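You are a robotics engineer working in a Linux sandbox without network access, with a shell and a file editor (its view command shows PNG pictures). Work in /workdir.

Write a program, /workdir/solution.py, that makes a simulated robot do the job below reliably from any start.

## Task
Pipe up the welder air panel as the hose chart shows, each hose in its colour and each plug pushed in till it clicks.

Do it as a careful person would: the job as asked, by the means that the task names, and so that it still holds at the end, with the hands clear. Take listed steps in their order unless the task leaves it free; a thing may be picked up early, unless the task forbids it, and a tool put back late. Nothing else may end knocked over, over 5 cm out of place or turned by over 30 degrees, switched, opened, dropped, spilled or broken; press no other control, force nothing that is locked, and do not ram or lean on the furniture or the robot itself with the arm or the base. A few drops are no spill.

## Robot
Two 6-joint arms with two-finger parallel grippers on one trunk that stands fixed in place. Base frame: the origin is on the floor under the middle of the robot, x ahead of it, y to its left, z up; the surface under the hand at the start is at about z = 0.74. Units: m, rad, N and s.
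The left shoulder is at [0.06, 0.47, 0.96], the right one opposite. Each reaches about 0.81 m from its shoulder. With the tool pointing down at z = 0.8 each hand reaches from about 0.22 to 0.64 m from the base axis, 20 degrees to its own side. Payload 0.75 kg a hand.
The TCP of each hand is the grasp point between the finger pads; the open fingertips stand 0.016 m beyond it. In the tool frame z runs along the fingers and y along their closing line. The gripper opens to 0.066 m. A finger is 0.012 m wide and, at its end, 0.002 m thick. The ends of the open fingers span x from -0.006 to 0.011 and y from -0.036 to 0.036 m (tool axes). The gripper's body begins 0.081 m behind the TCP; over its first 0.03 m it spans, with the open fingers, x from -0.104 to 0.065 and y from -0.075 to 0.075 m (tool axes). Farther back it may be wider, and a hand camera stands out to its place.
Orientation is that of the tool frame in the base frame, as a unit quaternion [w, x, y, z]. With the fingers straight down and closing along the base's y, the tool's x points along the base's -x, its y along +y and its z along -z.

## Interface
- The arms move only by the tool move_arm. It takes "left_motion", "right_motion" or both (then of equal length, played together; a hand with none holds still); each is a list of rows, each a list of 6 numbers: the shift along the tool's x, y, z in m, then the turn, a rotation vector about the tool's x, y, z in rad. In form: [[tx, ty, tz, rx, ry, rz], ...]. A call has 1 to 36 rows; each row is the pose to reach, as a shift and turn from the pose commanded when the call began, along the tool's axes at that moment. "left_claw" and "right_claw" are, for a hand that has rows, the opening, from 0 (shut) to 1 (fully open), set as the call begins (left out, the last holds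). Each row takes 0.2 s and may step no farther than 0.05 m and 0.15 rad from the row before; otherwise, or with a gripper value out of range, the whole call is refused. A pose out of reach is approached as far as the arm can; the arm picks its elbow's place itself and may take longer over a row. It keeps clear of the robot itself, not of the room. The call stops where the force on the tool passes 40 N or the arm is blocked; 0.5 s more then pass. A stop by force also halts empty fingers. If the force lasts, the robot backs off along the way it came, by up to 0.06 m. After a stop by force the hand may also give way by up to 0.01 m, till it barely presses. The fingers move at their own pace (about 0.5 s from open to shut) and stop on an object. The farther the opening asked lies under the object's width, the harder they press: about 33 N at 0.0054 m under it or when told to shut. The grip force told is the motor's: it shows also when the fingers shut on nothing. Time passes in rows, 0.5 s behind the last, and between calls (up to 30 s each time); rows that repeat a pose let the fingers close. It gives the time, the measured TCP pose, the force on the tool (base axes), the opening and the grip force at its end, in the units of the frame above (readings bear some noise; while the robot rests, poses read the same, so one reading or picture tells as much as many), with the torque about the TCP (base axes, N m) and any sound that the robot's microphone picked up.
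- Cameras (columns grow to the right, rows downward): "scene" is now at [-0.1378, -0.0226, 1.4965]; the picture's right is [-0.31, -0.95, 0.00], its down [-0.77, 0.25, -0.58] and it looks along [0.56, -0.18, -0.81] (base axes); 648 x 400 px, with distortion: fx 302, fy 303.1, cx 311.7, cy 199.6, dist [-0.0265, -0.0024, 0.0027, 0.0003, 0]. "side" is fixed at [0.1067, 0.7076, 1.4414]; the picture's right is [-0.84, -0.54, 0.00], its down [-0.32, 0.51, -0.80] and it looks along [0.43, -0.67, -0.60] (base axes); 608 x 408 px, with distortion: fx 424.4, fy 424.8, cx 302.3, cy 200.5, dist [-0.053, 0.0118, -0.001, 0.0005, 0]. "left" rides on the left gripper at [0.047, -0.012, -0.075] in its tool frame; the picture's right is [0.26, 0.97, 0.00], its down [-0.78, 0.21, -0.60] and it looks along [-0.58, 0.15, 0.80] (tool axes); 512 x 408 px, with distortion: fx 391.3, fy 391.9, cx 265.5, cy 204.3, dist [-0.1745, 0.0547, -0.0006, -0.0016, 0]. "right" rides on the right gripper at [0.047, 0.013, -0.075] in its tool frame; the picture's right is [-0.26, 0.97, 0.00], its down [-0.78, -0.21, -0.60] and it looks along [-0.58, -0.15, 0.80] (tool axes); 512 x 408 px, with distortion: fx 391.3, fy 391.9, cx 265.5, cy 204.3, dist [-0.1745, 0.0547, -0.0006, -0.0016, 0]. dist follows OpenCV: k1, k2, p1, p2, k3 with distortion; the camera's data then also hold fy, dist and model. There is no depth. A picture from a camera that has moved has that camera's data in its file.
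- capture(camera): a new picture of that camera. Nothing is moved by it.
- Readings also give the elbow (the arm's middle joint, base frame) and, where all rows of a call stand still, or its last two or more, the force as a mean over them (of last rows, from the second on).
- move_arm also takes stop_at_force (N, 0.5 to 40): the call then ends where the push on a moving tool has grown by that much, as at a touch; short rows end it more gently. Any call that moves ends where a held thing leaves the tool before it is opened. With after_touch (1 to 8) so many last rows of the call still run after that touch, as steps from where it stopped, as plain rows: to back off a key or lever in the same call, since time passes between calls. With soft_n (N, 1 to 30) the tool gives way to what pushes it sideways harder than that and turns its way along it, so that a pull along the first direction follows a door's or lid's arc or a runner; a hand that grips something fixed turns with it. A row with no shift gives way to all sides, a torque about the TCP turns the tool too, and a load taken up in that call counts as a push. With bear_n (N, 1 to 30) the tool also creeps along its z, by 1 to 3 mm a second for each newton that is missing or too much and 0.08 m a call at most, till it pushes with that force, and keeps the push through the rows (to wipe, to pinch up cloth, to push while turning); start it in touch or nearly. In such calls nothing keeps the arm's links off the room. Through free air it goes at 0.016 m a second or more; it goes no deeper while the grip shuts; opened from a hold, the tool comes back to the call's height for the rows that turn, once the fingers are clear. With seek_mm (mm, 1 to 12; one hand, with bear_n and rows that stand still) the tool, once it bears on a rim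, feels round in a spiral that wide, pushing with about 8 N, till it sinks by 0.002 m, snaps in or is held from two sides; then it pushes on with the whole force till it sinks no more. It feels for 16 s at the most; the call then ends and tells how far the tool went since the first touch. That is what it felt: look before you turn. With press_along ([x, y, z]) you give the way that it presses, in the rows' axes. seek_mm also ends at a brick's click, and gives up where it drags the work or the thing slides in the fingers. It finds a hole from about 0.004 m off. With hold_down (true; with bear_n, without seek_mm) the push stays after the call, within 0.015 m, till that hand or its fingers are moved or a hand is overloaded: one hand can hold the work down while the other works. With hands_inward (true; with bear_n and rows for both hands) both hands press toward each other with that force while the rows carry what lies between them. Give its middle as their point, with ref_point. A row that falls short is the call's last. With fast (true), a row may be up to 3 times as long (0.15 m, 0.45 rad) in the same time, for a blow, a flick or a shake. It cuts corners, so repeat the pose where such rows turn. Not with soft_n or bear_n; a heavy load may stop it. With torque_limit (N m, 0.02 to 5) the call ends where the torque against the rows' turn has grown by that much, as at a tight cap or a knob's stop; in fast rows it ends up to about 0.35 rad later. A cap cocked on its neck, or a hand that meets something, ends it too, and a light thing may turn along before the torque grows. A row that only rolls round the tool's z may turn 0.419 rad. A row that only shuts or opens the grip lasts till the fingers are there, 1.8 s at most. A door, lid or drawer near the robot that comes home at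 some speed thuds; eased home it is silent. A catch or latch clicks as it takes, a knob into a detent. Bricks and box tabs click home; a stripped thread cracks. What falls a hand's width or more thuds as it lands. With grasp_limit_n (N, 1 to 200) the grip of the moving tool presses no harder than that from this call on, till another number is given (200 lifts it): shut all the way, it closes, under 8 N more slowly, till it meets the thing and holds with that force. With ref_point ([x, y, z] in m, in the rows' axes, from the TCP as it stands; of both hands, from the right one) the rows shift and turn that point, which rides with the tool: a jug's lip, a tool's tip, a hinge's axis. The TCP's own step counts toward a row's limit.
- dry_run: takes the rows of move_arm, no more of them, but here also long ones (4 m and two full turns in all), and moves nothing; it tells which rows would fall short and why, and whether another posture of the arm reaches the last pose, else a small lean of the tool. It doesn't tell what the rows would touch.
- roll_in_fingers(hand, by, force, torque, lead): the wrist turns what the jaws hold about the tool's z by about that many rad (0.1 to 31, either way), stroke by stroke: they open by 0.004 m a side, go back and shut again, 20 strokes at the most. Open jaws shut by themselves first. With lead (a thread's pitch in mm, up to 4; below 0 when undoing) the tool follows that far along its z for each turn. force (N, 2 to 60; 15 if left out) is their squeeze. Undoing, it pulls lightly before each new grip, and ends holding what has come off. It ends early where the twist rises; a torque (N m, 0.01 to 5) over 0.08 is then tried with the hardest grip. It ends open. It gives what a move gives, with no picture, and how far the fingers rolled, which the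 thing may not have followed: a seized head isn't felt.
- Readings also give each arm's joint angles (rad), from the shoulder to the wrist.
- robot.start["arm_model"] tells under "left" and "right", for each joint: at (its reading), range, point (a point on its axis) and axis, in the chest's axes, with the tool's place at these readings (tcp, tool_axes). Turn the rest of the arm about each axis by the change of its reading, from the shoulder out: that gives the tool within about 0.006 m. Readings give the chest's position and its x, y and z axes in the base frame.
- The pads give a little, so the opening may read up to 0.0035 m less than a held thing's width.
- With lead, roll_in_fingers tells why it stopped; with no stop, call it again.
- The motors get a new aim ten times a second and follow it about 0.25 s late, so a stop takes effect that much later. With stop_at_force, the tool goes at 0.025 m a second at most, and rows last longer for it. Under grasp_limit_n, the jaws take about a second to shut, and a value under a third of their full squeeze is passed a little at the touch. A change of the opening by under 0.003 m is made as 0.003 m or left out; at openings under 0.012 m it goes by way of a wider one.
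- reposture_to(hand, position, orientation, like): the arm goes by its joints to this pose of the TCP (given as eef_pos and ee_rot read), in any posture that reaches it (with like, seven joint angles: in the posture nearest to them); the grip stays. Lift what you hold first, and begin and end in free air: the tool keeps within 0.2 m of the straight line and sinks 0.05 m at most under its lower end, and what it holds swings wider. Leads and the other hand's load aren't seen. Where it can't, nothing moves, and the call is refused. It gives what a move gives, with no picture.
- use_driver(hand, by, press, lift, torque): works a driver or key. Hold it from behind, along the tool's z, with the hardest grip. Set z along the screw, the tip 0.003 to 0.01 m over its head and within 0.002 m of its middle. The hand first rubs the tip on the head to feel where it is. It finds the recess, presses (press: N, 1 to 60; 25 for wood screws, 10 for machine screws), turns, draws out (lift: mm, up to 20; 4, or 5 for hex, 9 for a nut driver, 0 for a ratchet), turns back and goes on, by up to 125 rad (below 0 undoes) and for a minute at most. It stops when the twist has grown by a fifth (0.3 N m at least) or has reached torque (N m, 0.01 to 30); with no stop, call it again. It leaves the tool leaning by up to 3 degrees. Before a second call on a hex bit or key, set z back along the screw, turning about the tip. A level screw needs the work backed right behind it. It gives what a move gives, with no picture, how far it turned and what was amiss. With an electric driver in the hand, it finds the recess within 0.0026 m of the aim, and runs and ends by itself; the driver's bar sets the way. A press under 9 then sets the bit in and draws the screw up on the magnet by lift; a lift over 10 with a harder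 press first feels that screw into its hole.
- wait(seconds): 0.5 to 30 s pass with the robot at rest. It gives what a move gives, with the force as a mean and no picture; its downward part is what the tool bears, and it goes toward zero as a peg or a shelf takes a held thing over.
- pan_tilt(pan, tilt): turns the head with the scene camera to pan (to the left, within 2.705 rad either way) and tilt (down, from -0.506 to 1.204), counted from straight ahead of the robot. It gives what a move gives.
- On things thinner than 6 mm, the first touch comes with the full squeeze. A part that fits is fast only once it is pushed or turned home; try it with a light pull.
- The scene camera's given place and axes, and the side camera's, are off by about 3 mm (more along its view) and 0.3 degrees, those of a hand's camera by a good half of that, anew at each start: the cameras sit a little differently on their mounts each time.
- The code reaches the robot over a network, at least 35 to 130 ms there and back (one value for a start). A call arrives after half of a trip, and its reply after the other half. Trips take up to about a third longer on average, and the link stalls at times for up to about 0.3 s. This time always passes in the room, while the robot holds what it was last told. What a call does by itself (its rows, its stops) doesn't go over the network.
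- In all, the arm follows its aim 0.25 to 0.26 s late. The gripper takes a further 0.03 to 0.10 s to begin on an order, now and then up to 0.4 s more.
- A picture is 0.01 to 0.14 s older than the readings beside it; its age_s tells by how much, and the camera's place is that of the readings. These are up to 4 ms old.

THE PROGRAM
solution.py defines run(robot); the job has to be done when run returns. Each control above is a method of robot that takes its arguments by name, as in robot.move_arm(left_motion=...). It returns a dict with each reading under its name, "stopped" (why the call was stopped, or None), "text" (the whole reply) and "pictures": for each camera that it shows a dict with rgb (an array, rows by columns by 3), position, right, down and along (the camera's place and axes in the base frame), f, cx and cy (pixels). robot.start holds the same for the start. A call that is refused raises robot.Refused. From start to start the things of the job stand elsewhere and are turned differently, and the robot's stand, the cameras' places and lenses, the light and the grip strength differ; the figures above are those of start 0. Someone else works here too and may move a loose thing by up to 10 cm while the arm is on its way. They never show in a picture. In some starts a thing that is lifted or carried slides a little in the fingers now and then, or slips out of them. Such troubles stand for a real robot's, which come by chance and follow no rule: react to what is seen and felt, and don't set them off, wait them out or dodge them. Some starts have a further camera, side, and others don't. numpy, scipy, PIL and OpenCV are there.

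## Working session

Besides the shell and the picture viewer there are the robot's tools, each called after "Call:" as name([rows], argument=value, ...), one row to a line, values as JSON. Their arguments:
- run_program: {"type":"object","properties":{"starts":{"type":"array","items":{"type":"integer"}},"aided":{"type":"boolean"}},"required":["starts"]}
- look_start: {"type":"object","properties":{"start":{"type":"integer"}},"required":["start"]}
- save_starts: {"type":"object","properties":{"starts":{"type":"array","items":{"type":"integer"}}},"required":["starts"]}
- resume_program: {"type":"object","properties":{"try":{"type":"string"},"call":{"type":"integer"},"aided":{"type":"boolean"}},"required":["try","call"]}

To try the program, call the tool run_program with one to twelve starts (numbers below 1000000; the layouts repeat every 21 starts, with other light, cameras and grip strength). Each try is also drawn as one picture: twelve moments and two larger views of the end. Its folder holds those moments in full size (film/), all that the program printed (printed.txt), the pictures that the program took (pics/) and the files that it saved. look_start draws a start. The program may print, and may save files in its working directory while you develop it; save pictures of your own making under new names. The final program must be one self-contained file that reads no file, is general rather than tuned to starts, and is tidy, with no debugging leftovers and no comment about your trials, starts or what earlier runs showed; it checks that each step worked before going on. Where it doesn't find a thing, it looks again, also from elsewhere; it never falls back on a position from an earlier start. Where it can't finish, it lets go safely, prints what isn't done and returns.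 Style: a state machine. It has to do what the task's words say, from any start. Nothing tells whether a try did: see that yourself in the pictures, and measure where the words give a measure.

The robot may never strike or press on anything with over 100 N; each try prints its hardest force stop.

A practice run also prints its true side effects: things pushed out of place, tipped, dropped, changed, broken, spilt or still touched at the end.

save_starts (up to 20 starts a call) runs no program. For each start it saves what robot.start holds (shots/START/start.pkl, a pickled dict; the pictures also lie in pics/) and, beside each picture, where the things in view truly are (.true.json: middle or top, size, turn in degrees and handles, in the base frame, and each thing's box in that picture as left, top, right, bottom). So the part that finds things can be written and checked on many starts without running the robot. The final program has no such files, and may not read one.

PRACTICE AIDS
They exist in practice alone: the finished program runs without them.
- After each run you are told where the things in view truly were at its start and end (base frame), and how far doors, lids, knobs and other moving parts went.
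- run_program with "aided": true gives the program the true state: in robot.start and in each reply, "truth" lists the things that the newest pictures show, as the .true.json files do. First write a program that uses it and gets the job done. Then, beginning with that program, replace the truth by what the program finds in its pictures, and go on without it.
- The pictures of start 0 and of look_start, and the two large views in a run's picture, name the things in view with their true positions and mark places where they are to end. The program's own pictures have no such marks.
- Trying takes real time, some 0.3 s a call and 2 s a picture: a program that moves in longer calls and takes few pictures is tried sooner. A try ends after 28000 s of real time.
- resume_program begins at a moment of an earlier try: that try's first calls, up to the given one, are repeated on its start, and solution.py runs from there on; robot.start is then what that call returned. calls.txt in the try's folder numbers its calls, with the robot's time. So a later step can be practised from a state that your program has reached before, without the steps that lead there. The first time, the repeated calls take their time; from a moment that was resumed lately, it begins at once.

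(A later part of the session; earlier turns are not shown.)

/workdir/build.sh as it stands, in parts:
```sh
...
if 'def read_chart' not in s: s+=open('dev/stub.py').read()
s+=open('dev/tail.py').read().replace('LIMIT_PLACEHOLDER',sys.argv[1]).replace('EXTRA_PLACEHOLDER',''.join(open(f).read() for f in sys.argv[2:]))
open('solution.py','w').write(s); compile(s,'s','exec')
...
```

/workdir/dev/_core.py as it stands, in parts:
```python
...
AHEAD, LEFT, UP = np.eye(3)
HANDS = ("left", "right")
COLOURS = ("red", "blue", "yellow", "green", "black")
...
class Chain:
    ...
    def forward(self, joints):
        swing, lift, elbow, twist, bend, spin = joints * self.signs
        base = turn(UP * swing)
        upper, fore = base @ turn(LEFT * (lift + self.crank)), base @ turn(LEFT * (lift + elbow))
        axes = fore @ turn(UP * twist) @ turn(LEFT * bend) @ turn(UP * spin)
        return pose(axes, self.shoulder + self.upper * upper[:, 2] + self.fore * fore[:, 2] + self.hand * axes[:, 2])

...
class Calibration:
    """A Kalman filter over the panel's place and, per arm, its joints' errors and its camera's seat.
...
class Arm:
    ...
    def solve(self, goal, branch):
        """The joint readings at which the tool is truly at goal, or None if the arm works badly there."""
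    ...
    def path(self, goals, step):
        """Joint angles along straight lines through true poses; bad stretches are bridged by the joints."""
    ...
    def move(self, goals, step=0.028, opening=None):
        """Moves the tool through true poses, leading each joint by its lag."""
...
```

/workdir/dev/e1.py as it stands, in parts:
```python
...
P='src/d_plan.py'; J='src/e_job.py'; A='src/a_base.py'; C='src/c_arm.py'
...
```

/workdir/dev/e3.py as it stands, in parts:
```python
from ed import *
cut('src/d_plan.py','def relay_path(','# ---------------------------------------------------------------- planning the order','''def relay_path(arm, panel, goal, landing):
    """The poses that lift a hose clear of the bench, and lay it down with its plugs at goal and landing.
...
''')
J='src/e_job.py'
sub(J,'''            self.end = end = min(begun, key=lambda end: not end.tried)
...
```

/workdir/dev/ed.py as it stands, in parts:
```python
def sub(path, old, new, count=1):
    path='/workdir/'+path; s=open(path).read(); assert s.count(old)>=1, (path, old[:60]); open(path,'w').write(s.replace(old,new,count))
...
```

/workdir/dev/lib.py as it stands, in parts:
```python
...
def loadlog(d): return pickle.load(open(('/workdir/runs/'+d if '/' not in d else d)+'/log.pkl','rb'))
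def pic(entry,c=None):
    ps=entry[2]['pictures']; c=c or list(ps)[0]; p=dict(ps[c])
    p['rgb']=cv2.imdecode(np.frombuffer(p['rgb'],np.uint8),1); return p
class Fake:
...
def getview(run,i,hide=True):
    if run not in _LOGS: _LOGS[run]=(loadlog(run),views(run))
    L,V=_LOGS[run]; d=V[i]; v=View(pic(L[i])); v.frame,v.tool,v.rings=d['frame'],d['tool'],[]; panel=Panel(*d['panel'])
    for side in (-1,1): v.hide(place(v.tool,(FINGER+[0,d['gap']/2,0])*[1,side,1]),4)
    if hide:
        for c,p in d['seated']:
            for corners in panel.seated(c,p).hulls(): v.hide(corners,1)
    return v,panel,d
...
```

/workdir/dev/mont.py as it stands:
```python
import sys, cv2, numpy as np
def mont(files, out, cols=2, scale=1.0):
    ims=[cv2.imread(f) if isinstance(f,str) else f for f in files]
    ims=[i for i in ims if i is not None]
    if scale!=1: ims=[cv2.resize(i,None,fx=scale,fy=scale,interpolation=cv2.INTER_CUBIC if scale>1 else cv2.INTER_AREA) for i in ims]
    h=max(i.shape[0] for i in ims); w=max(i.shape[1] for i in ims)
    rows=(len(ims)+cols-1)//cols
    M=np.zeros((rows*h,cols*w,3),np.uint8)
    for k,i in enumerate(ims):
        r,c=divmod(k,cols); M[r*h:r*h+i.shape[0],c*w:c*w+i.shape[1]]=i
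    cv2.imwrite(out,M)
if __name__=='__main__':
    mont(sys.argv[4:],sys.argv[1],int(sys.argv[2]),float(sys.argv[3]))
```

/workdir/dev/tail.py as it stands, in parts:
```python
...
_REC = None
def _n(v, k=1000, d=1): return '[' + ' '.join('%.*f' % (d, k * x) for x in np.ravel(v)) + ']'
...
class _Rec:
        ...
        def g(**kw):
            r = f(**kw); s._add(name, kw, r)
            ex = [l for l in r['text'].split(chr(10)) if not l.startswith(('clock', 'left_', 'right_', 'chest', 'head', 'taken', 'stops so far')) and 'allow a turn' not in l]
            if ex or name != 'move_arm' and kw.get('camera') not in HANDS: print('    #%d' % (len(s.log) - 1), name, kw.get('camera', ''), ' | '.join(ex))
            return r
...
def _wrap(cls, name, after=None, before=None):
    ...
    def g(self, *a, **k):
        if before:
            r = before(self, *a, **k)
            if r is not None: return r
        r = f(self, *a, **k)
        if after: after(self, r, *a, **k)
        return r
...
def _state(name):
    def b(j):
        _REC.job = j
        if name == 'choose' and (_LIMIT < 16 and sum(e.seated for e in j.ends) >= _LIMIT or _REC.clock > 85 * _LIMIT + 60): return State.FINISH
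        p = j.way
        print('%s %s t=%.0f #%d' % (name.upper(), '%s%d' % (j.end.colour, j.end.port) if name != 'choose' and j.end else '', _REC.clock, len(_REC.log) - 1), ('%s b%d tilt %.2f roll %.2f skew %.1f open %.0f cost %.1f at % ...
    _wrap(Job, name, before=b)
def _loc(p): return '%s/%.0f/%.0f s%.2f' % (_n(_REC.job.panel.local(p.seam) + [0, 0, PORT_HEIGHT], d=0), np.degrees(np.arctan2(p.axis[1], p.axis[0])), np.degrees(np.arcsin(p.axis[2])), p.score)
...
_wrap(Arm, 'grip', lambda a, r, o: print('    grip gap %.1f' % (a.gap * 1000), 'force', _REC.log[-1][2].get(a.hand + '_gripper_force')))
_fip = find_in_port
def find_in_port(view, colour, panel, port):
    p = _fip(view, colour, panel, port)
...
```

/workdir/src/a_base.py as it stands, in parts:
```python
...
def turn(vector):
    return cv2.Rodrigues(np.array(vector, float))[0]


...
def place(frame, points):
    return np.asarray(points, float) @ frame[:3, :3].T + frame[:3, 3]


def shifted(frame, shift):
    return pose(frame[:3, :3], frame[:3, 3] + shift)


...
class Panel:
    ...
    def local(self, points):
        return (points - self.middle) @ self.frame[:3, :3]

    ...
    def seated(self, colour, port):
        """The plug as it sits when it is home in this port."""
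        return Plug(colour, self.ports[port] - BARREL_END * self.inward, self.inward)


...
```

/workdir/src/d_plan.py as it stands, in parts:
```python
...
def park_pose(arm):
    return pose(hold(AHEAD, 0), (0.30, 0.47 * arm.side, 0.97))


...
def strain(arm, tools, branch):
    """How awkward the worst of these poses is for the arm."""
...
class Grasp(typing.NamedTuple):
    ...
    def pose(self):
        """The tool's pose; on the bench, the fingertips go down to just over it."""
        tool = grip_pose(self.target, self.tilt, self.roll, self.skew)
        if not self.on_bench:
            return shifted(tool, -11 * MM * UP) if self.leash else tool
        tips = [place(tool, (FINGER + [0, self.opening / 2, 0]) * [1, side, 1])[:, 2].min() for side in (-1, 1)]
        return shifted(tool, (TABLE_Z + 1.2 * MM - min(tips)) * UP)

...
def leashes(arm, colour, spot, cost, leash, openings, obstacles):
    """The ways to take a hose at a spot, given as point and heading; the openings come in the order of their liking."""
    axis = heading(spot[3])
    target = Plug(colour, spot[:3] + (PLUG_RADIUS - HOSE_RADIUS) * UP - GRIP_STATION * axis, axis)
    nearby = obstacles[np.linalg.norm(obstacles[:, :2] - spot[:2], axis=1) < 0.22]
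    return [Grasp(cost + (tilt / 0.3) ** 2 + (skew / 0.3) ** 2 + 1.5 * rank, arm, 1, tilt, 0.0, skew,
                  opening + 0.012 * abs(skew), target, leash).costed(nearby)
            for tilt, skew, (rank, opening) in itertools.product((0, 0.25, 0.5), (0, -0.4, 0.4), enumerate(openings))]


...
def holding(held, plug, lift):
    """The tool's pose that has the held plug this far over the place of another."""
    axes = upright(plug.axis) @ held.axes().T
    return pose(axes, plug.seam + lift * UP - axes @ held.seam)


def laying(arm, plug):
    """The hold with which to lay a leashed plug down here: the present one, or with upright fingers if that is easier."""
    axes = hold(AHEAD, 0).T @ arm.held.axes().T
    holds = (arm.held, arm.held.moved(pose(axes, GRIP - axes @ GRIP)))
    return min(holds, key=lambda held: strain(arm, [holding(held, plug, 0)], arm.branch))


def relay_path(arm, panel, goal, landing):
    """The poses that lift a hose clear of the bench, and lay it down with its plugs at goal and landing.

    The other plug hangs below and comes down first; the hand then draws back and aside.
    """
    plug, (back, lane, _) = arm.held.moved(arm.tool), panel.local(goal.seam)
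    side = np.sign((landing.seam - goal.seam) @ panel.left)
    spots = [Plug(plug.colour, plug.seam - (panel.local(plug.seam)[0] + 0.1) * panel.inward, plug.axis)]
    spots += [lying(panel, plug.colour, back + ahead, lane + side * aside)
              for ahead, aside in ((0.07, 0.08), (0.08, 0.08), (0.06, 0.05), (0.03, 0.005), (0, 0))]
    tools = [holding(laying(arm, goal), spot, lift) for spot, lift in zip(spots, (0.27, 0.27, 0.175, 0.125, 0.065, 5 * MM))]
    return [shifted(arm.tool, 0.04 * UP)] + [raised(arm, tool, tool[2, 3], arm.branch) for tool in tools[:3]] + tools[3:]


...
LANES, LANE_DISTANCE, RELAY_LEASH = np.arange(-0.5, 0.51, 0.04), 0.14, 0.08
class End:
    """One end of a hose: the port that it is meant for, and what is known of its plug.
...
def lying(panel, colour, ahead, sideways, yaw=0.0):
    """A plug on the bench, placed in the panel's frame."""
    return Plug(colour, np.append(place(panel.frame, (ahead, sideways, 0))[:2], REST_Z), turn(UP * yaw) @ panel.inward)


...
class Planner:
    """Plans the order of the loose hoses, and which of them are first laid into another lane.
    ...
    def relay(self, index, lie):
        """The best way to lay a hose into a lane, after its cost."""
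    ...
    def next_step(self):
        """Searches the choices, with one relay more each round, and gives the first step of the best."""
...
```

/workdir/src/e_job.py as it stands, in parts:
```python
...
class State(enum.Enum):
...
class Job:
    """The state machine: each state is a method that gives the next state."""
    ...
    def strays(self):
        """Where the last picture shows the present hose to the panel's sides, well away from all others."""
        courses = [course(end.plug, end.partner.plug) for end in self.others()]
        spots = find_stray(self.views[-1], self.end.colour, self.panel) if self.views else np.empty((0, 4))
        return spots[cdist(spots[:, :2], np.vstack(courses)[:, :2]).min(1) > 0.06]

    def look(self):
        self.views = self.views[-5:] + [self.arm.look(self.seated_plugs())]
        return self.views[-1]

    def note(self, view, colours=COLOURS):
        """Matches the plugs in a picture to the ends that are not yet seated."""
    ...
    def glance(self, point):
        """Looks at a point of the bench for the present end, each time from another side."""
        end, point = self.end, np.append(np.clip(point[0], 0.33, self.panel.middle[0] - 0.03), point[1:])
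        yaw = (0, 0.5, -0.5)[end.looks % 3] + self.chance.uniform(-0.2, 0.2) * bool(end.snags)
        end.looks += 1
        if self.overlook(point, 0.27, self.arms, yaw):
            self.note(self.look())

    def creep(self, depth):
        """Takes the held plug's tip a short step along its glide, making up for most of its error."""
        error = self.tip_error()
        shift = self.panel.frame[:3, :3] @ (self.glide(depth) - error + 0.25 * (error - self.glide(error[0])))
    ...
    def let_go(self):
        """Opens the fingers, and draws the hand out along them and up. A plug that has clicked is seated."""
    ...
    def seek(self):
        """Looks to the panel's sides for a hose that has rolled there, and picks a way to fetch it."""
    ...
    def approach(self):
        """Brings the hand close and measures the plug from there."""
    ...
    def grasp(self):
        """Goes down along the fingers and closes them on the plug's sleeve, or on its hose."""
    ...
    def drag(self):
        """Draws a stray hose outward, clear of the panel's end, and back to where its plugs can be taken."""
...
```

```bash
cd /workdir/dev; python - <<'P'
from ed import *
sub('src/d_plan.py','spot[:2], axis=1) < 0.22]','spot[:2], axis=1) < 0.3]')
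sub('src/d_plan.py','''    tools = [holding(laying(arm, goal), spot, lift) for''','''    held = laying(arm, goal)
    tools = [holding(held, spot, lift) for''')
sub('src/e_job.py','''            self.note(self.look())
            spots = self.strays()
''','''            self.note(self.look())
            if end.fresh:
                return State.CHOOSE
            spots = self.strays()
''')
P
cat > x40.py <<'P'
_X = dict(mode=None, todo=[], pushing=False, rng=None)
def _only(j, keep):
    for e in j.ends:
        if e not in keep and not e.seated: e.setbacks = 99
def _choose(j):
    X = _X
    if _REC.clock > 720: return State.FINISH
    if X['mode'] is None:
        step = Planner(j.ends, j.panel, j.arms).next_step(); X['rng'] = np.random.default_rng(int(1e6 * abs(j.panel.middle[1])))
        reds = [e for e in j.ends if e.colour == 'red' and e.port > 8]
        if min(np.linalg.norm(j.panel.local(e.plug.seam)[:2] - [-0.079, -0.123]) for e in reds) < 0.012:
            X['mode'] = 'lively'; X['todo'] = [('relay', reds[0], -1, -0.46)]
        else:
            X['mode'] = 'forced'
            for side in X['rng'].permutation([1, -1]):
                e = max(j.ends, key=lambda e: side * (e.plug.seam + e.partner.plug.seam)[1] + 0.25 * (e.colour == 'black') - 9 * (e.lost or e.partner.lost))
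                X['todo'] += [('relay', e, side, side * 0.5), ('push', e, side, 0), ('fetch', e, side, 0), ('push', e, side, 0), ('fetch', e, side, 0)]
        X['keep'] = [x for t in X['todo'] for x in (t[1], t[1].partner)]
        print('MODE', X['mode'], [(t[0], str(t[1])) for t in X['todo']])
    while X['todo']:
        what, e, side, lane = X['todo'][0]; X['tries'] = X.get('tries', 0) + 1
        if X['tries'] > 7 or what == 'relay' and e.relays or what == 'pushed' or what == 'fetch' and X.get('dragged') and (e.fresh or e.partner.fresh):
            print('XDONE' if X['tries'] <= 7 else 'XFAIL', what); X['todo'].pop(0); X['tries'] = 0; X['dragged'] = False
            if X['mode'] == 'lively': _REC.wait(seconds=float(X['rng'].choice([0.5, 10, 30])))
            continue
        X['pushing'] = what == 'push'; j.step = None; j.end = e
        if what == 'relay':
            p = Planner(j.ends, j.panel, j.arms); index = [k for k, h in enumerate(p.hoses) if e in h][0]
            j.step = p.relay(index, len(p.hoses) + int(np.abs(LANES - lane).argmin()))[1]; j.end = j.step.end
            return State.PLAN if j.end.fresh and j.end.looks else State.FIND
        if what == 'push':
            e.plug = lying(j.panel, e.colour, -0.1, side * 0.5); e.lost = e.partner.lost = True; e.fresh = False; X['blind'] = True
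            return State.SEEK
        return State.FIND
    if 'keep' in X:
        for e in X['keep']: e.setbacks = e.snags = 0
        _only(j, X.pop('keep'))
    if not any(e.waiting for e in j.ends): return State.FINISH
_wrap(Job, 'choose', before=_choose)
_note = Job.note
def _blind(j, view, colours=COLOURS):
    if not (_X['pushing'] and _X['todo']): _note(j, view, colours)
Job.note = _blind
def _push(j):
    X = _X
    if not (X['pushing'] and X['todo']):
        X['dragged'] = True; print('    haul', _n(j.haul, d=0), 'at', _loc(j.carried)); return None
    arm, panel, r = j.arm, j.panel, X['rng']; side = arm.side
    tool = arm.tool; here = panel.local(tool[:3, 3]); spots = X['spots']; bulk = panel.local(spots[:, :3]).mean(0) - here
    spin = np.clip(-np.arctan2(bulk[1], bulk[0]), -1, 1); ahead = r.uniform(-0.08, 0.08)
    def at(x, y, yaw, z): return pose(turn(UP * yaw) @ tool[:3, :3], np.append(place(panel.frame, (x, side * y, 0))[:2], tool[2, 3] + z))
    yaw = spin - side * r.uniform(-0.1, 1.0)
    for back in np.arange(0, 0.15, 0.01):
        goal = at(ahead - back, r.uniform(0.49, 0.54), yaw, 0.002)
        if strain(arm, [goal], 1) < 8: break
    arm.move([shifted(tool, 0.02 * UP), at(-0.22, 0.54, spin, 0.02), at(ahead - back - 0.01, 0.54, spin, 0.02), shifted(goal, 0.01 * UP), goal], step=0.02)
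    j.let_go(); X['todo'][0] = ('pushed',) + X['todo'][0][1:]; X['pushing'] = False
    j.end.plug = j.end.partner.plug = lying(panel, j.end.colour, -0.14, side * 0.48); j.end.lost = j.end.partner.lost = False; j.end.attempts = []
    print('    pushed to', _n(panel.local(goal[:3, 3]), d=0), 'turned %.2f' % (yaw - spin))
    return State.CHOOSE
_wrap(Job, 'drag', before=_push)
P
python - <<'P'
from ed import *
sub('dev/tail.py','''_fip = find_in_port
''','''def _strayed(j, r):
    globals().get('_X', {})['spots'] = r
    if len(r): P = j.panel.local(r[:, :3]); print('      strays', len(r), 'from', _n(P.min(0)[:2], d=0), 'to', _n(P.max(0)[:2], d=0))
_wrap(Job, 'strays', _strayed)
_fip = find_in_port
''')
sub('dev/tail.py',"p.cost, _loc(j.end.plug), (","p.cost, _loc(p.target if p.leash and j.step is None else j.end.plug), (")
P
cd ..; ./build.sh 16 dev/x40.py && cat dev/v6.py | head -40
```

```text
from v3 import *
for a in sys.argv[1:]:
    run,i=a.split(':'); j,near=job(run if '_' in run else '018_start'+run,int(i)); t=time.time()
    print(a,j.plan(),'%.1f'%j.way.cost,end=' '); B=j.end; j.recall(); j.choose(); e=j.end; e.looks=3; print(e,j.plan(),end=' '); p=j.way; P=j.panel
    arm=j.arm=p.arm; arm.read=arm.chain.forward(arm.solve(p.pose(),p.branch)); arm.branch=p.branch
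    arm.jump=arm.travel=arm.feel=arm.grip=arm.move=lambda *a,**k:None; arm.gap=GRIP_GAP; st=j.grasp(); e.recalled=False
    j.set_down(); print(st,'cost %.1f'%p.cost,'B',(1000*P.local(B.plug.seam)).round(),'rest',(1000*P.local(e.plug.seam)).round(),end=' ')
    for x in j.ends:
        if not x.seated and x not in (e,B): x.setbacks=99
    j.choose(); print(j.end,j.step.port,(1000*P.local(j.step.goal.seam)).round(),'%.0fs'%(time.time()-t))
```

```bash
cd /workdir/dev; cat v3.py | head -40
```

```text
from v1 import *
import _core
CH=[('blue',(0,3)),('red',(1,2)),('yellow',(4,7)),('black',(5,6)),('green',(8,10)),('yellow',(9,11)),('red',(12,15)),('blue',(13,14))]
def job(run,idx):
    vs,panel,d,plug=case(run,idx); L=loadlog(run); st=dict(L[0][2]); st['pictures']={h:pic(L[0],h) for h in HANDS}
    j=Job(Fake(st)); j.calibration=Calibration(d['panel']); j.calibration.state=d['state']
    for a in j.arms: a.calibration=j.calibration
    for c,ports in CH:
        a,b=(End(c,p,panel) for p in ports); a.partner,b.partner=b,a; j.ends+=[a,b]
    for e in j.ends:
        if (e.colour,e.port) in d['seated']: e.seated=True; e.lost=False; e.plug=panel.seated(e.colour,e.port)
        elif (e.colour,e.port)==d['end']: j.end=e; e.see(plug); e.looks=3
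        else: e.plug=lying(panel,e.colour,-0.14,Panel.SIDEWAYS[min(e.port,e.partner.port)]*1.3+0.024*(e.port<e.partner.port)); e.lost=False
    j.views=vs[:-1][-6:]; return j,vs[-1]
if __name__=='__main__':
  for a in sys.argv[1:]:
    run,i=a.split(':'); j,near=job(run if '_' in run else '018_start'+run,int(i)); t=time.time()
    print(a,j.plan(),'%.1f'%j.way.cost,end=' '); j.recall(); j.choose(); e=j.end; e.looks=3; print(e,j.plan(),end=' '); p=j.way; P=j.panel
    arm=j.arm=p.arm; arm.read=arm.chain.forward(arm.solve(p.pose(),p.branch)); arm.branch=p.branch
    arm.travel=arm.feel=arm.grip=lambda *a,**k:None; arm.gap=GRIP_GAP; st=j.grasp()
    path=relay_path(arm,P,j.step.goal,j.step.landing,0)
    print(st,'%s b%d tilt %.2f roll %.2f cost %.1f'%(arm.hand[0],p.branch,p.tilt,p.roll,p.cost),'lane %.0f'%(1000*P.local(j.step.goal.seam)[1]),['%.1f'%strain(arm,[g],arm.branch) for g in path],'%.0fs'%(time.time()-t))
```

```bash
cd /workdir/dev; cat > v7.py <<'P'
from lib import *
CH=[('blue',(0,3)),('red',(1,2)),('yellow',(4,7)),('black',(5,6)),('green',(8,10)),('yellow',(9,11)),('red',(12,15)),('blue',(13,14))]
for a in sys.argv[1:]:
    run,i=a.split(':'); run='020_start'+run; v,panel,d=getview(run,int(i)); L=loadlog(run); st=dict(L[0][2]); st['pictures']={h:pic(L[0],h) for h in HANDS}
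    j=Job(Fake(st)); j.calibration=Calibration(d['panel']); j.calibration.state=d['state']
    for c,ports in CH:
        x,y=(End(c,p,panel) for p in ports); x.partner,y.partner=y,x; j.ends+=[x,y]
    for e in j.ends:
        if (e.colour,e.port) in d['seated']: e.seated=True; e.lost=False; e.plug=panel.seated(e.colour,e.port)
        elif (e.colour,e.port)==d['end']: j.end=e
    log=[]
    def stub(arm):
        arm.calibration=j.calibration; arm.astray=False; arm.branch=1; arm.read=arm.chain.forward(arm.solve(park_pose(arm),1))
        def move(goals,**k):
            arm.path(goals,0.03); log.append(['%s s%.0f'%((1000*panel.local(g[:3,3])).round().astype(int).tolist(),strain(arm,[g],1)) for g in goals]); arm.read=arm.chain.forward(arm.solve(goals[-1],1)); return dict(stopped=None)
        arm.move=move; arm.feel=lambda g: move(g[2:3]); arm.grip=lambda o: setattr(arm,'gap',max(o,0.004)); arm.look=lambda h: v
    for arm in j.arms: stub(arm)
    t=time.time(); s=j.seek(); p=j.way
    print(a,s,'%s tilt %.2f skew %.1f open %.0f cost %.1f'%(p.arm.hand,p.tilt,p.skew,p.opening*1000,p.cost),(1000*panel.local(p.target.seam)).round(),'yaw %.0f'%np.degrees(np.arctan2(*p.target.axis[1::-1])),'haul',j.haul,'%.1fs'%(time.time()-t))
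    print(j.approach(),j.grasp(),j.drag()); print('   ',log[0],log[-2],log[-1])
P
python v7.py 94:769 94:779 94:783 96:724 96:736 96:738
```

```text
94:769 State.APPROACH left tilt 0.00 skew 0.0 open 44 cost 0.0 [-121.  560.  -42.] yaw 60 haul [-0.114  0.01 ] 0.3s
State.GRASP State.DRAG State.FIND
    ['[-145, 500, 141] s0'] ['[-124, 556, -11] s0', '[-124, 566, -11] s0', '[-238, 566, -11] s0', '[-238, 566, -28] s0'] ['[-238, 566, 34] s0', '[-238, 566, 89] s0']
94:779 State.APPROACH left tilt 0.00 skew 0.0 open 44 cost 0.0 [-87. 575. -42.] yaw 84 haul [-0.152  0.   ] 0.4s
State.GRASP State.DRAG State.FIND
    ['[-145, 500, 141] s0'] ['[-89, 570, -11] s0', '[-89, 570, -11] s0', '[-241, 570, -11] s0', '[-241, 570, -28] s0'] ['[-241, 570, 34] s0', '[-241, 570, 89] s0']
94:783 State.APPROACH left tilt 0.00 skew 0.0 open 44 cost 0.0 [ 19. 575. -42.] yaw -12 haul [-0.252  0.004] 0.1s
State.GRASP State.DRAG State.FIND
    ['[-145, 500, 141] s0'] ['[14, 576, -11] s0', '[14, 580, -11] s0', '[-238, 580, -11] s0', '[-238, 580, -28] s0'] ['[-238, 580, 34] s0', '[-238, 580, 89] s0']
96:724 State.APPROACH right tilt 0.50 skew 0.4 open 49 cost 12.6 [ 173. -532.  -42.] yaw -60 haul [-0.336 -0.032] 0.2s
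State.GRASP State.DRAG State.FIND
    ['[-149, -514, 140] s0'] ['[166, -523, -9] s5', '[166, -555, -9] s8', '[-165, -559, -8] s0', '[-165, -559, -25] s0'] ['[-165, -559, 35] s0', '[-165, -559, 90] s0']
96:736 State.APPROACH right tilt 0.50 skew 0.0 open 44 cost 3.3 [  45. -447.  -42.] yaw 84 haul [-0.284 -0.07 ] 0.1s
State.GRASP State.DRAG State.FIND
    ['[-149, -514, 140] s0'] ['[43, -459, -9] s0', '[43, -529, -9] s3', '[-240, -523, -8] s0', '[-240, -523, -25] s0'] ['[-240, -523, 35] s0', '[-240, -523, 90] s0']
96:738 State.APPROACH right tilt 0.00 skew 0.0 open 44 cost 0.1 [  39. -505.  -42.] yaw -48 haul [-0.27  -0.016] 0.2s
State.GRASP State.DRAG State.FIND
    ['[-149, -514, 140] s0'] ['[35, -502, -10] s0', '[35, -518, -10] s0', '[-235, -518, -10] s0', '[-235, -518, -27] s0'] ['[-235, -518, 35] s0', '[-235, -518, 90] s0']
```

Call:
run_program(starts=[222,243,264,285,306,327,220,211,214,216,224,228])

```text
start 222: the program ran to its end; ended at 330 s after 213 calls; force stops 0; side effects: none; picture: runs/021_start222/film.png
truly, at the start (base frame, m): blue air hose middle [0.259, 0.105, 0.745]; blue hose plug middle [0.359, 0.162, 0.748], turned -74.0 degrees; blue hose plug middle [0.374, 0.099, 0.748], turned -81.0 degrees; red air hose middle [0.359, 0.263, 0.744]; red hose plug middle [0.47, 0.288, 0.748], turned -89.0 degrees; red hose plug middle [0.471, 0.24, 0.748], turned -89.0 degrees; yellow air hose middle [0.386, 0.097, 0.744]; yellow hose plug middle [0.498, 0.081, 0.748], turned -111.0 degrees; yellow hose plug middle [0.481, 0.036, 0.748], turned -111.0 degrees; black air hose middle [0.296, -0.185, 0.744]; black hose plug middle [0.39, -0.122, 0.748], turned -68.0 degrees; black hose plug middle [0.408, -0.166, 0.748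], turned -68.0 degrees; green air hose middle [0.374, -0.085, 0.744]; green hose plug middle [0.481, -0.078, 0.748], turned -88.0 degrees; green hose plug middle [0.483, -0.126, 0.748], turned -89.0 degrees; yellow air hose middle [0.293, -0.345, 0.744]
truly, at the end (base frame, m): blue air hose middle [0.259, 0.105, 0.745]; blue hose plug middle [0.359, 0.162, 0.748], turned -74.0 degrees; blue hose plug middle [0.374, 0.099, 0.748], turned -81.0 degrees; red air hose middle [0.359, 0.263, 0.744]; red hose plug middle [0.47, 0.288, 0.748], turned -89.0 degrees; red hose plug middle [0.471, 0.24, 0.748], turned -89.0 degrees; yellow air hose middle [0.386, 0.097, 0.744]; yellow hose plug middle [0.498, 0.081, 0.748], turned -111.0 degrees; yellow hose plug middle [0.481, 0.036, 0.748], turned -111.0 degrees; black air hose middle [0.296, -0.185, 0.744]; black hose plug middle [0.39, -0.122, 0.748], turned -68.0 degrees; black hose plug middle [0.408, -0.166, 0.748], turned -68.0 degrees; green air hose middle [0.374, -0.085, 0.744]; green hose plug middle [0.481, -0.078, 0.748], turned -88.0 degrees; green hose plug middle [0.483, -0.126, 0.748], turned -89.0 degrees; yellow air hose middle [0.294, -0.339, 0.744]
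NOT seated 2 setbacks 1391 clock 330 real 1370

start 243: the program ran to its end; ended at 190 s after 119 calls; force stops 0; side effects: none; picture: runs/021_start243/film.png
truly, at the start (base frame, m): blue air hose middle [0.259, 0.105, 0.745]; blue hose plug middle [0.359, 0.162, 0.748], turned -74.0 degrees; blue hose plug middle [0.374, 0.099, 0.748], turned -81.0 degrees; red air hose middle [0.359, 0.263, 0.744]; red hose plug middle [0.47, 0.288, 0.748], turned -89.0 degrees; red hose plug middle [0.471, 0.24, 0.748], turned -89.0 degrees; yellow air hose middle [0.386, 0.097, 0.744]; yellow hose plug middle [0.498, 0.081, 0.748], turned -111.0 degrees; yellow hose plug middle [0.481, 0.036, 0.748], turned -111.0 degrees; black air hose middle [0.296, -0.185, 0.744]; black hose plug middle [0.39, -0.122, 0.748], turned -68.0 degrees; black hose plug middle [0.408, -0.166, 0.748], turned -68.0 degrees; green air hose middle [0.374, -0.085, 0.744]; green hose plug middle [0.481, -0.078, 0.748], turned -88.0 degrees; green hose plug middle [0.483, -0.126, 0.748], turned -89.0 degrees; yellow air hose middle [0.293, -0.345, 0.744]
truly, at the end (base frame, m): blue air hose middle [0.259, 0.105, 0.745]; blue hose plug middle [0.359, 0.162, 0.748], turned -74.0 degrees; blue hose plug middle [0.374, 0.099, 0.748], turned -81.0 degrees; red air hose middle [0.359, 0.263, 0.744]; red hose plug middle [0.47, 0.288, 0.748], turned -89.0 degrees; red hose plug middle [0.471, 0.24, 0.748], turned -89.0 degrees; yellow air hose middle [0.386, 0.097, 0.744]; yellow hose plug middle [0.498, 0.081, 0.748], turned -111.0 degrees; yellow hose plug middle [0.481, 0.036, 0.748], turned -111.0 degrees; black air hose middle [0.296, -0.185, 0.744]; black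 hose plug middle [0.39, -0.122, 0.748], turned -68.0 degrees; black hose plug middle [0.408, -0.166, 0.748], turned -68.0 degrees; green air hose middle [0.374, -0.085, 0.744]; green hose plug middle [0.481, -0.078, 0.748], turned -88.0 degrees; green hose plug middle [0.483, -0.126, 0.748], turned -89.0 degrees; yellow air hose middle [0.294, -0.343, 0.744]
NOT seated 2 setbacks 1386 clock 189 real 754

start 264: the program ran to its end; ended at 198 s after 123 calls; force stops 0; side effects: none; picture: runs/021_start264/film.png
truly, at the start (base frame, m): blue air hose middle [0.259, 0.105, 0.745]; blue hose plug middle [0.359, 0.162, 0.748], turned -74.0 degrees; blue hose plug middle [0.374, 0.099, 0.748], turned -81.0 degrees; red air hose middle [0.359, 0.263, 0.744]; red hose plug middle [0.47, 0.289, 0.748], turned -89.0 degrees; red hose plug middle [0.471, 0.241, 0.748], turned -89.0 degrees; yellow air hose middle [0.386, 0.097, 0.744]; yellow hose plug middle [0.498, 0.081, 0.748], turned -111.0 degrees; yellow hose plug middle [0.481, 0.036, 0.748], turned -111.0 degrees; black air hose middle [0.296, -0.185, 0.744]; black hose plug middle [0.39, -0.122, 0.748], turned -68.0 degrees; black hose plug middle [0.408, -0.166, 0.748], turned -68.0 degrees; green air hose middle [0.375, -0.085, 0.744]; green hose plug middle [0.481, -0.078, 0.748], turned -88.0 degrees; green hose plug middle [0.483, -0.126, 0.748], turned -89.0 degrees; yellow air hose middle [0.293, -0.345, 0.744]
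truly, at the end (base frame, m): blue air hose middle [0.259, 0.105, 0.745]; blue hose plug middle [0.359, 0.162, 0.748], turned -74.0 degrees; blue hose plug middle [0.374, 0.099, 0.748], turned -81.0 degrees; red air hose middle [0.359, 0.263, 0.744]; red hose plug middle [0.47, 0.289, 0.748], turned -89.0 degrees; red hose plug middle [0.471, 0.241, 0.748], turned -89.0 degrees; yellow air hose middle [0.386, 0.097, 0.744]; yellow hose plug middle [0.498, 0.081, 0.748], turned -111.0 degrees; yellow hose plug middle [0.481, 0.036, 0.748], turned -111.0 degrees; black air hose middle [0.296, -0.185, 0.744]; black hose plug middle [0.39, -0.122, 0.748], turned -68.0 degrees; black hose plug middle [0.408, -0.166, 0.748], turned -68.0 degrees; green air hose middle [0.375, -0.085, 0.744]; green hose plug middle [0.481, -0.078, 0.748], turned -88.0 degrees; green hose plug middle [0.483, -0.126, 0.748], turned -89.0 degrees; yellow air hose middle [0.293, -0.345, 0.744]
NOT seated 2 setbacks 1387 clock 198 real 676

start 285: the program ran to its end; ended at 200 s after 119 calls; force stops 0; side effects: none; picture: runs/021_start285/film.png
truly, at the start (base frame, m): blue air hose middle [0.259, 0.105, 0.745]; blue hose plug middle [0.359, 0.162, 0.748], turned -74.0 degrees; blue hose plug middle [0.374, 0.099, 0.748], turned -81.0 degrees; red air hose middle [0.359, 0.263, 0.744]; red hose plug middle [0.47, 0.288, 0.748], turned -89.0 degrees; red hose plug middle [0.471, 0.24, 0.748], turned -89.0 degrees; yellow air hose middle [0.386, 0.097, 0.744]; yellow hose plug middle [0.498, 0.081, 0.748], turned -111.0 degrees; yellow hose plug middle [0.481, 0.036, 0.748], turned -111.0 degrees; black air hose middle [0.296, -0.185, 0.744]; black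 hose plug middle [0.39, -0.122, 0.748], turned -68.0 degrees; black hose plug middle [0.408, -0.166, 0.748], turned -68.0 degrees; green air hose middle [0.374, -0.085, 0.744]; green hose plug middle [0.481, -0.078, 0.748], turned -88.0 degrees; green hose plug middle [0.483, -0.126, 0.748], turned -89.0 degrees; yellow air hose middle [0.293, -0.345, 0.744]
truly, at the end (base frame, m): blue air hose middle [0.259, 0.105, 0.745]; blue hose plug middle [0.359, 0.162, 0.748], turned -74.0 degrees; blue hose plug middle [0.374, 0.099, 0.748], turned -81.0 degrees; red air hose middle [0.359, 0.263, 0.744]; red hose plug middle [0.47, 0.288, 0.748], turned -89.0 degrees; red hose plug middle [0.471, 0.24, 0.748], turned -89.0 degrees; yellow air hose middle [0.386, 0.097, 0.744]; yellow hose plug middle [0.498, 0.081, 0.748], turned -111.0 degrees; yellow hose plug middle [0.481, 0.036, 0.748], turned -111.0 degrees; black air hose middle [0.296, -0.185, 0.744]; black hose plug middle [0.39, -0.122, 0.748], turned -68.0 degrees; black hose plug middle [0.408, -0.166, 0.748], turned -68.0 degrees; green air hose middle [0.374, -0.085, 0.744]; green hose plug middle [0.481, -0.078, 0.748], turned -88.0 degrees; green hose plug middle [0.483, -0.126, 0.748], turned -89.0 degrees; yellow air hose middle [0.293, -0.343, 0.744]
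NOT seated 2 setbacks 1386 clock 200 real 769

start 306: the program ran to its end; ended at 246 s after 173 calls; force stops 0; side effects: none; picture: runs/021_start306/film.png
truly, at the start (base frame, m): blue air hose middle [0.259, 0.105, 0.745]; blue hose plug middle [0.359, 0.162, 0.748], turned -74.0 degrees; blue hose plug middle [0.374, 0.099, 0.748], turned -81.0 degrees; red air hose middle [0.359, 0.263, 0.744]; red hose plug middle [0.47, 0.288, 0.748], turned -89.0 degrees; red hose plug middle [0.471, 0.24, 0.748], turned -89.0 degrees; yellow air hose middle [0.386, 0.097, 0.744]; yellow hose plug middle [0.498, 0.081, 0.748], turned -111.0 degrees; yellow hose plug middle [0.481, 0.036, 0.748], turned -111.0 degrees; black air hose middle [0.296, -0.185, 0.744]; black hose plug middle [0.39, -0.122, 0.748], turned -68.0 degrees; black hose plug middle [0.408, -0.166, 0.748], turned -68.0 degrees; green air hose middle [0.374, -0.085, 0.744]; green hose plug middle [0.481, -0.078, 0.748], turned -88.0 degrees; green hose plug middle [0.483, -0.126, 0.748], turned -89.0 degrees; yellow air hose middle [0.293, -0.345, 0.744]
truly, at the end (base frame, m): blue air hose middle [0.259, 0.105, 0.745]; blue hose plug middle [0.359, 0.162, 0.748], turned -74.0 degrees; blue hose plug middle [0.374, 0.099, 0.748], turned -81.0 degrees; red air hose middle [0.359, 0.263, 0.744]; red hose plug middle [0.47, 0.288, 0.748], turned -89.0 degrees; red hose plug middle [0.471, 0.24, 0.748], turned -89.0 degrees; yellow air hose middle [0.386, 0.097, 0.744]; yellow hose plug middle [0.498, 0.081, 0.748], turned -111.0 degrees; yellow hose plug middle [0.481, 0.036, 0.748], turned -111.0 degrees; black air hose middle [0.296, -0.185, 0.744]; black hose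 plug middle [0.39, -0.122, 0.748], turned -68.0 degrees; black hose plug middle [0.408, -0.166, 0.748], turned -69.0 degrees; green air hose middle [0.374, -0.085, 0.744]; green hose plug middle [0.481, -0.078, 0.748], turned -88.0 degrees; green hose plug middle [0.483, -0.126, 0.748], turned -89.0 degrees; yellow air hose middle [0.293, -0.342, 0.744]
NOT seated 2 setbacks 1391 clock 246 real 945

start 327: the program ran to its end; ended at 275 s after 180 calls; force stops 0; side effects: none; picture: runs/021_start327/film.png
truly, at the start (base frame, m): blue air hose middle [0.259, 0.105, 0.745]; blue hose plug middle [0.359, 0.162, 0.748], turned -74.0 degrees; blue hose plug middle [0.374, 0.099, 0.748], turned -81.0 degrees; red air hose middle [0.359, 0.263, 0.744]; red hose plug middle [0.47, 0.288, 0.748], turned -89.0 degrees; red hose plug middle [0.471, 0.24, 0.748], turned -89.0 degrees; yellow air hose middle [0.386, 0.097, 0.744]; yellow hose plug middle [0.498, 0.081, 0.748], turned -111.0 degrees; yellow hose plug middle [0.481, 0.036, 0.748], turned -111.0 degrees; black air hose middle [0.296, -0.185, 0.744]; black hose plug middle [0.39, -0.122, 0.748], turned -68.0 degrees; black hose plug middle [0.408, -0.166, 0.748], turned -68.0 degrees; green air hose middle [0.374, -0.085, 0.744]; green hose plug middle [0.481, -0.078, 0.748], turned -88.0 degrees; green hose plug middle [0.483, -0.126, 0.748], turned -89.0 degrees; yellow air hose middle [0.293, -0.345, 0.744]
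truly, at the end (base frame, m): blue air hose middle [0.259, 0.105, 0.745]; blue hose plug middle [0.359, 0.162, 0.748], turned -74.0 degrees; blue hose plug middle [0.374, 0.099, 0.748], turned -81.0 degrees; red air hose middle [0.359, 0.263, 0.744]; red hose plug middle [0.47, 0.288, 0.748], turned -89.0 degrees; red hose plug middle [0.471, 0.24, 0.748], turned -89.0 degrees; yellow air hose middle [0.386, 0.097, 0.744]; yellow hose plug middle [0.498, 0.081, 0.748], turned -111.0 degrees; yellow hose plug middle [0.481, 0.036, 0.748], turned -111.0 degrees; black air hose middle [0.297, -0.185, 0.744]; black hose plug middle [0.39, -0.122, 0.748], turned -68.0 degrees; black hose plug middle [0.408, -0.166, 0.748], turned -68.0 degrees; green air hose middle [0.374, -0.085, 0.744]; green hose plug middle [0.481, -0.078, 0.748], turned -88.0 degrees; green hose plug middle [0.483, -0.126, 0.748], turned -89.0 degrees; yellow air hose middle [0.279, -0.337, 0.744]
NOT seated 2 setbacks 1389 clock 275 real 1005

start 220: the program ran to its end; ended at 634 s after 463 calls; force stops 0; side effects: none; picture: runs/021_start220/film.png
truly, at the start (base frame, m): blue air hose middle [0.312, 0.276, 0.749]; blue hose plug middle [0.419, 0.293, 0.749], turned 106.0 degrees; blue hose plug middle [0.414, 0.238, 0.748], turned 64.0 degrees; red air hose middle [0.268, 0.319, 0.744]; red hose plug middle [0.369, 0.367, 0.748], turned -77.0 degrees; red hose plug middle [0.382, 0.321, 0.748], turned -77.0 degrees; yellow air hose middle [0.34, 0.202, 0.744]; yellow hose plug middle [0.448, 0.169, 0.748], turned -120.0 degrees; yellow hose plug middle [0.424, 0.127, 0.748], turned -118.0 degrees; black air hose middle [0.392, -0.045, 0.744]; black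 hose plug middle [0.503, -0.025, 0.748], turned -92.0 degrees; black hose plug middle [0.501, -0.073, 0.748], turned -92.0 degrees; green air hose middle [0.349, 0.031, 0.744]; green hose plug middle [0.453, 0.077, 0.748], turned -78.0 degrees; green hose plug middle [0.463, 0.03, 0.748], turned -78.0 degrees; yellow air hose middle [0.319, -0.185, 0.752]
truly, at the end (base frame, m): blue air hose middle [0.321, 0.273, 0.746]; blue hose plug middle [0.429, 0.285, 0.75], turned 103.0 degrees; blue hose plug middle [0.428, 0.252, 0.748], turned 73.0 degrees; red air hose middle [0.429, 0.282, 0.775]; red hose plug middle [0.538, 0.309, 0.79], turned -90.0 degrees; red hose plug middle [0.539, 0.255, 0.79], turned -90.0 degrees; yellow air hose middle [0.34, 0.202, 0.744]; yellow hose plug middle [0.448, 0.169, 0.748], turned -120.0 degrees; yellow hose plug middle [0.424, 0.127, 0.748], turned -118.0 degrees; black air hose middle [0.392, -0.045, 0.744]; black hose plug middle [0.503, -0.025, 0.748], turned -92.0 degrees; black hose plug middle [0.501, -0.073, 0.748], turned -92.0 degrees; green air hose middle [0.349, 0.031, 0.744]; green hose plug middle [0.453, 0.077, 0.748], turned -78.0 degrees; green hose plug middle [0.463, 0.03, 0.748], turned -78.0 degrees; yellow air hose middle [0.319, -0.185, 0.752]
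NOT seated 4 setbacks 1191 clock 634 real 1981

start 211: the program ran to its end; ended at 658 s after 507 calls; force stops 0; side effects: none; picture: runs/021_start211/film.png
truly, at the start (base frame, m): blue air hose middle [0.313, 0.268, 0.744]; blue hose plug middle [0.426, 0.26, 0.748], turned -106.0 degrees; blue hose plug middle [0.413, 0.214, 0.748], turned -106.0 degrees; red air hose middle [0.357, 0.376, 0.744]; red hose plug middle [0.463, 0.418, 0.748], turned -81.0 degrees; red hose plug middle [0.47, 0.371, 0.748], turned -81.0 degrees; yellow air hose middle [0.354, 0.138, 0.744]; yellow hose plug middle [0.464, 0.163, 0.748], turned -90.0 degrees; yellow hose plug middle [0.464, 0.115, 0.748], turned -90.0 degrees; black air hose middle [0.312, -0.058, 0.744]; black hose plug middle [0.419, -0.021, 0.748], turned -83.0 degrees; black hose plug middle [0.425, -0.068, 0.748], turned -83.0 degrees; green air hose middle [0.346, 0.037, 0.744]; green hose plug middle [0.453, 0.074, 0.748], turned -83.0 degrees; green hose plug middle [0.458, 0.027, 0.748], turned -83.0 degrees; yellow air hose middle [0.296, -0.276, 0.744]
truly, at the end (base frame, m): blue air hose middle [0.314, 0.267, 0.744]; blue hose plug middle [0.427, 0.26, 0.748], turned -106.0 degrees; blue hose plug middle [0.414, 0.213, 0.748], turned -106.0 degrees; red air hose middle [0.429, 0.282, 0.775]; red hose plug middle [0.538, 0.309, 0.79], turned -90.0 degrees; red hose plug middle [0.538, 0.255, 0.79], turned -90.0 degrees; yellow air hose middle [0.354, 0.138, 0.744]; yellow hose plug middle [0.464, 0.163, 0.748], turned -90.0 degrees; yellow hose plug middle [0.464, 0.115, 0.748], turned -90.0 degrees; black air hose middle [0.312, -0.058, 0.744]; black hose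 plug middle [0.419, -0.021, 0.748], turned -83.0 degrees; black hose plug middle [0.425, -0.068, 0.748], turned -83.0 degrees; green air hose middle [0.346, 0.037, 0.744]; green hose plug middle [0.453, 0.074, 0.748], turned -83.0 degrees; green hose plug middle [0.458, 0.027, 0.748], turned -83.0 degrees; yellow air hose middle [0.296, -0.276, 0.744]
NOT seated 4 setbacks 1194 clock 658 real 2312

start 214: the program ran to its end; ended at 694 s after 531 calls; force stops 1, the hardest at 40 N; side effects: none; picture: runs/021_start214/film.png
truly, at the start (base frame, m): blue air hose middle [0.329, 0.33, 0.744]; blue hose plug middle [0.435, 0.371, 0.748], turned -81.0 degrees; blue hose plug middle [0.443, 0.323, 0.748], turned -81.0 degrees; red air hose middle [0.343, 0.455, 0.744]; red hose plug middle [0.453, 0.482, 0.748], turned -88.0 degrees; red hose plug middle [0.455, 0.434, 0.748], turned -88.0 degrees; yellow air hose middle [0.288, 0.261, 0.744]; yellow hose plug middle [0.402, 0.265, 0.748], turned -101.0 degrees; yellow hose plug middle [0.392, 0.218, 0.748], turned -100.0 degrees; black air hose middle [0.309, 0.066, 0.744]; black hose plug middle [0.419, 0.092, 0.748], turned -89.0 degrees; black hose plug middle [0.42, 0.044, 0.748], turned -89.0 degrees; green air hose middle [0.394, 0.183, 0.745]; green hose plug middle [0.473, 0.263, 0.748], turned -91.0 degrees; green hose plug middle [0.47, 0.214, 0.748], turned -93.0 degrees; yellow air hose middle [0.305, -0.153, 0.744]
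truly, at the end (base frame, m): blue air hose middle [0.329, 0.33, 0.744]; blue hose plug middle [0.435, 0.371, 0.748], turned -81.0 degrees; blue hose plug middle [0.443, 0.323, 0.748], turned -81.0 degrees; red air hose middle [0.433, 0.382, 0.773]; red hose plug middle [0.538, 0.355, 0.79], turned -90.0 degrees; red hose plug middle [0.538, 0.409, 0.79], turned -89.0 degrees; yellow air hose middle [0.288, 0.261, 0.744]; yellow hose plug middle [0.402, 0.265, 0.748], turned -101.0 degrees; yellow hose plug middle [0.392, 0.218, 0.748], turned -100.0 degrees; black air hose middle [0.309, 0.066, 0.744]; black hose plug middle [0.419, 0.092, 0.748], turned -89.0 degrees; black hose plug middle [0.42, 0.044, 0.748], turned -89.0 degrees; green air hose middle [0.394, 0.183, 0.745]; green hose plug middle [0.473, 0.263, 0.748], turned -91.0 degrees; green hose plug middle [0.47, 0.214, 0.748], turned -93.0 degrees; yellow air hose middle [0.312, -0.132, 0.744]
NOT seated 4 setbacks 1190 clock 694 real 2197

start 216: the program ran to its end; ended at 694 s after 526 calls; force stops 0; side effects: none; picture: runs/021_start216/film.png
truly, at the start (base frame, m): blue air hose middle [0.324, 0.179, 0.744]; blue hose plug middle [0.435, 0.201, 0.748], turned -91.0 degrees; blue hose plug middle [0.435, 0.153, 0.748], turned -91.0 degrees; red air hose middle [0.283, 0.332, 0.744]; red hose plug middle [0.396, 0.32, 0.748], turned -108.0 degrees; red hose plug middle [0.381, 0.275, 0.748], turned -108.0 degrees; yellow air hose middle [0.397, 0.081, 0.744]; yellow hose plug middle [0.508, 0.104, 0.748], turned -91.0 degrees; yellow hose plug middle [0.507, 0.056, 0.748], turned -91.0 degrees; black air hose middle [0.388, -0.097, 0.744]; black hose plug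 middle [0.501, -0.082, 0.748], turned -95.0 degrees; black hose plug middle [0.497, -0.13, 0.748], turned -95.0 degrees; green air hose middle [0.302, 0.002, 0.744]; green hose plug middle [0.415, 0.002, 0.748], turned -102.0 degrees; green hose plug middle [0.405, -0.045, 0.748], turned -102.0 degrees; yellow air hose middle [0.307, -0.292, 0.747]
truly, at the end (base frame, m): blue air hose middle [0.324, 0.179, 0.744]; blue hose plug middle [0.436, 0.201, 0.748], turned -91.0 degrees; blue hose plug middle [0.435, 0.153, 0.748], turned -91.0 degrees; red air hose middle [0.429, 0.231, 0.775]; red hose plug middle [0.539, 0.259, 0.79], turned -90.0 degrees; red hose plug middle [0.538, 0.205, 0.79], turned -90.0 degrees; yellow air hose middle [0.397, 0.081, 0.744]; yellow hose plug middle [0.508, 0.104, 0.748], turned -91.0 degrees; yellow hose plug middle [0.507, 0.056, 0.748], turned -91.0 degrees; black air hose middle [0.388, -0.097, 0.744]; black hose plug middle [0.501, -0.082, 0.748], turned -95.0 degrees; black hose plug middle [0.497, -0.13, 0.748], turned -95.0 degrees; green air hose middle [0.302, 0.002, 0.744]; green hose plug middle [0.415, 0.002, 0.748], turned -102.0 degrees; green hose plug middle [0.405, -0.045, 0.748], turned -102.0 degrees; yellow air hose middle [0.307, -0.294, 0.747]
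NOT seated 4 setbacks 1188 clock 694 real 2041

start 224: the program ran to its end; ended at 525 s after 376 calls; force stops 1, the hardest at 40 N; side effects: none; picture: runs/021_start224/film.png
truly, at the start (base frame, m): blue air hose middle [0.335, 0.166, 0.744]; blue hose plug middle [0.449, 0.18, 0.748], turned -94.0 degrees; blue hose plug middle [0.443, 0.133, 0.748], turned -95.0 degrees; red air hose middle [0.365, 0.256, 0.744]; red hose plug middle [0.456, 0.322, 0.748], turned -67.0 degrees; red hose plug middle [0.477, 0.278, 0.748], turned -66.0 degrees; yellow air hose middle [0.3, 0.079, 0.747]; yellow hose plug middle [0.415, 0.061, 0.748], turned -110.0 degrees; yellow hose plug middle [0.389, 0.012, 0.748], turned -114.0 degrees; black air hose middle [0.288, -0.146, 0.747]; black hose plug middle [0.399, -0.126, 0.748], turned -92.0 degrees; black hose plug middle [0.398, -0.175, 0.748], turned -94.0 degrees; green air hose middle [0.382, 0.024, 0.744]; green hose plug middle [0.494, 0.041, 0.748], turned -94.0 degrees; green hose plug middle [0.492, -0.007, 0.748], turned -93.0 degrees; yellow air hose middle [0.386, -0.382, 0.744]
truly, at the end (base frame, m): blue air hose middle [0.335, 0.166, 0.744]; blue hose plug middle [0.449, 0.18, 0.748], turned -95.0 degrees; blue hose plug middle [0.443, 0.132, 0.748], turned -95.0 degrees; red air hose middle [0.434, 0.177, 0.777]; red hose plug middle [0.538, 0.155, 0.791], turned -89.0 degrees; red hose plug middle [0.539, 0.209, 0.79], turned -89.0 degrees; yellow air hose middle [0.3, 0.079, 0.747]; yellow hose plug middle [0.415, 0.061, 0.748], turned -110.0 degrees; yellow hose plug middle [0.389, 0.012, 0.748], turned -114.0 degrees; black air hose middle [0.288, -0.146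, 0.747]; black hose plug middle [0.399, -0.126, 0.748], turned -92.0 degrees; black hose plug middle [0.398, -0.175, 0.748], turned -94.0 degrees; green air hose middle [0.382, 0.024, 0.744]; green hose plug middle [0.494, 0.041, 0.748], turned -94.0 degrees; green hose plug middle [0.492, -0.007, 0.748], turned -93.0 degrees; yellow air hose middle [0.386, -0.379, 0.744]
NOT seated 4 setbacks 1191 clock 525 real 1853

start 228: the program ran to its end; ended at 731 s after 549 calls; force stops 0; side effects: none; picture: runs/021_start228/film.png
truly, at the start (base frame, m): blue air hose middle [0.325, 0.286, 0.744]; blue hose plug middle [0.436, 0.312, 0.748], turned -89.0 degrees; blue hose plug middle [0.437, 0.264, 0.748], turned -89.0 degrees; red air hose middle [0.295, 0.431, 0.744]; red hose plug middle [0.407, 0.41, 0.748], turned -113.0 degrees; red hose plug middle [0.388, 0.366, 0.748], turned -113.0 degrees; yellow air hose middle [0.315, 0.189, 0.744]; yellow hose plug middle [0.426, 0.212, 0.748], turned -91.0 degrees; yellow hose plug middle [0.425, 0.164, 0.748], turned -91.0 degrees; black air hose middle [0.296, -0.012, 0.744]; black hose plug middle [0.404, 0.023, 0.748], turned -84.0 degrees; black hose plug middle [0.408, -0.024, 0.748], turned -84.0 degrees; green air hose middle [0.386, 0.008, 0.745]; green hose plug middle [0.487, 0.053, 0.748], turned -73.0 degrees; green hose plug middle [0.502, 0.007, 0.748], turned -72.0 degrees; yellow air hose middle [0.289, -0.239, 0.751]
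truly, at the end (base frame, m): blue air hose middle [0.325, 0.286, 0.744]; blue hose plug middle [0.436, 0.312, 0.748], turned -89.0 degrees; blue hose plug middle [0.437, 0.264, 0.748], turned -89.0 degrees; red air hose middle [0.244, 0.539, 0.746]; red hose plug middle [0.306, 0.632, 0.748], turned -37.0 degrees; red hose plug middle [0.181, 0.631, 0.735], turned 35.0 degrees; yellow air hose middle [0.315, 0.189, 0.744]; yellow hose plug middle [0.426, 0.212, 0.748], turned -91.0 degrees; yellow hose plug middle [0.425, 0.164, 0.748], turned -91.0 degrees; black air hose middle [0.296, -0.012, 0.744]; black hose plug middle [0.404, 0.023, 0.748], turned -84.0 degrees; black hose plug middle [0.408, -0.024, 0.748], turned -84.0 degrees; green air hose middle [0.386, 0.008, 0.745]; green hose plug middle [0.487, 0.053, 0.748], turned -73.0 degrees; green hose plug middle [0.502, 0.007, 0.748], turned -72.0 degrees; yellow air hose middle [0.283, -0.211, 0.746]
NOT seated 2 setbacks 1194 clock 731 real 1952
```

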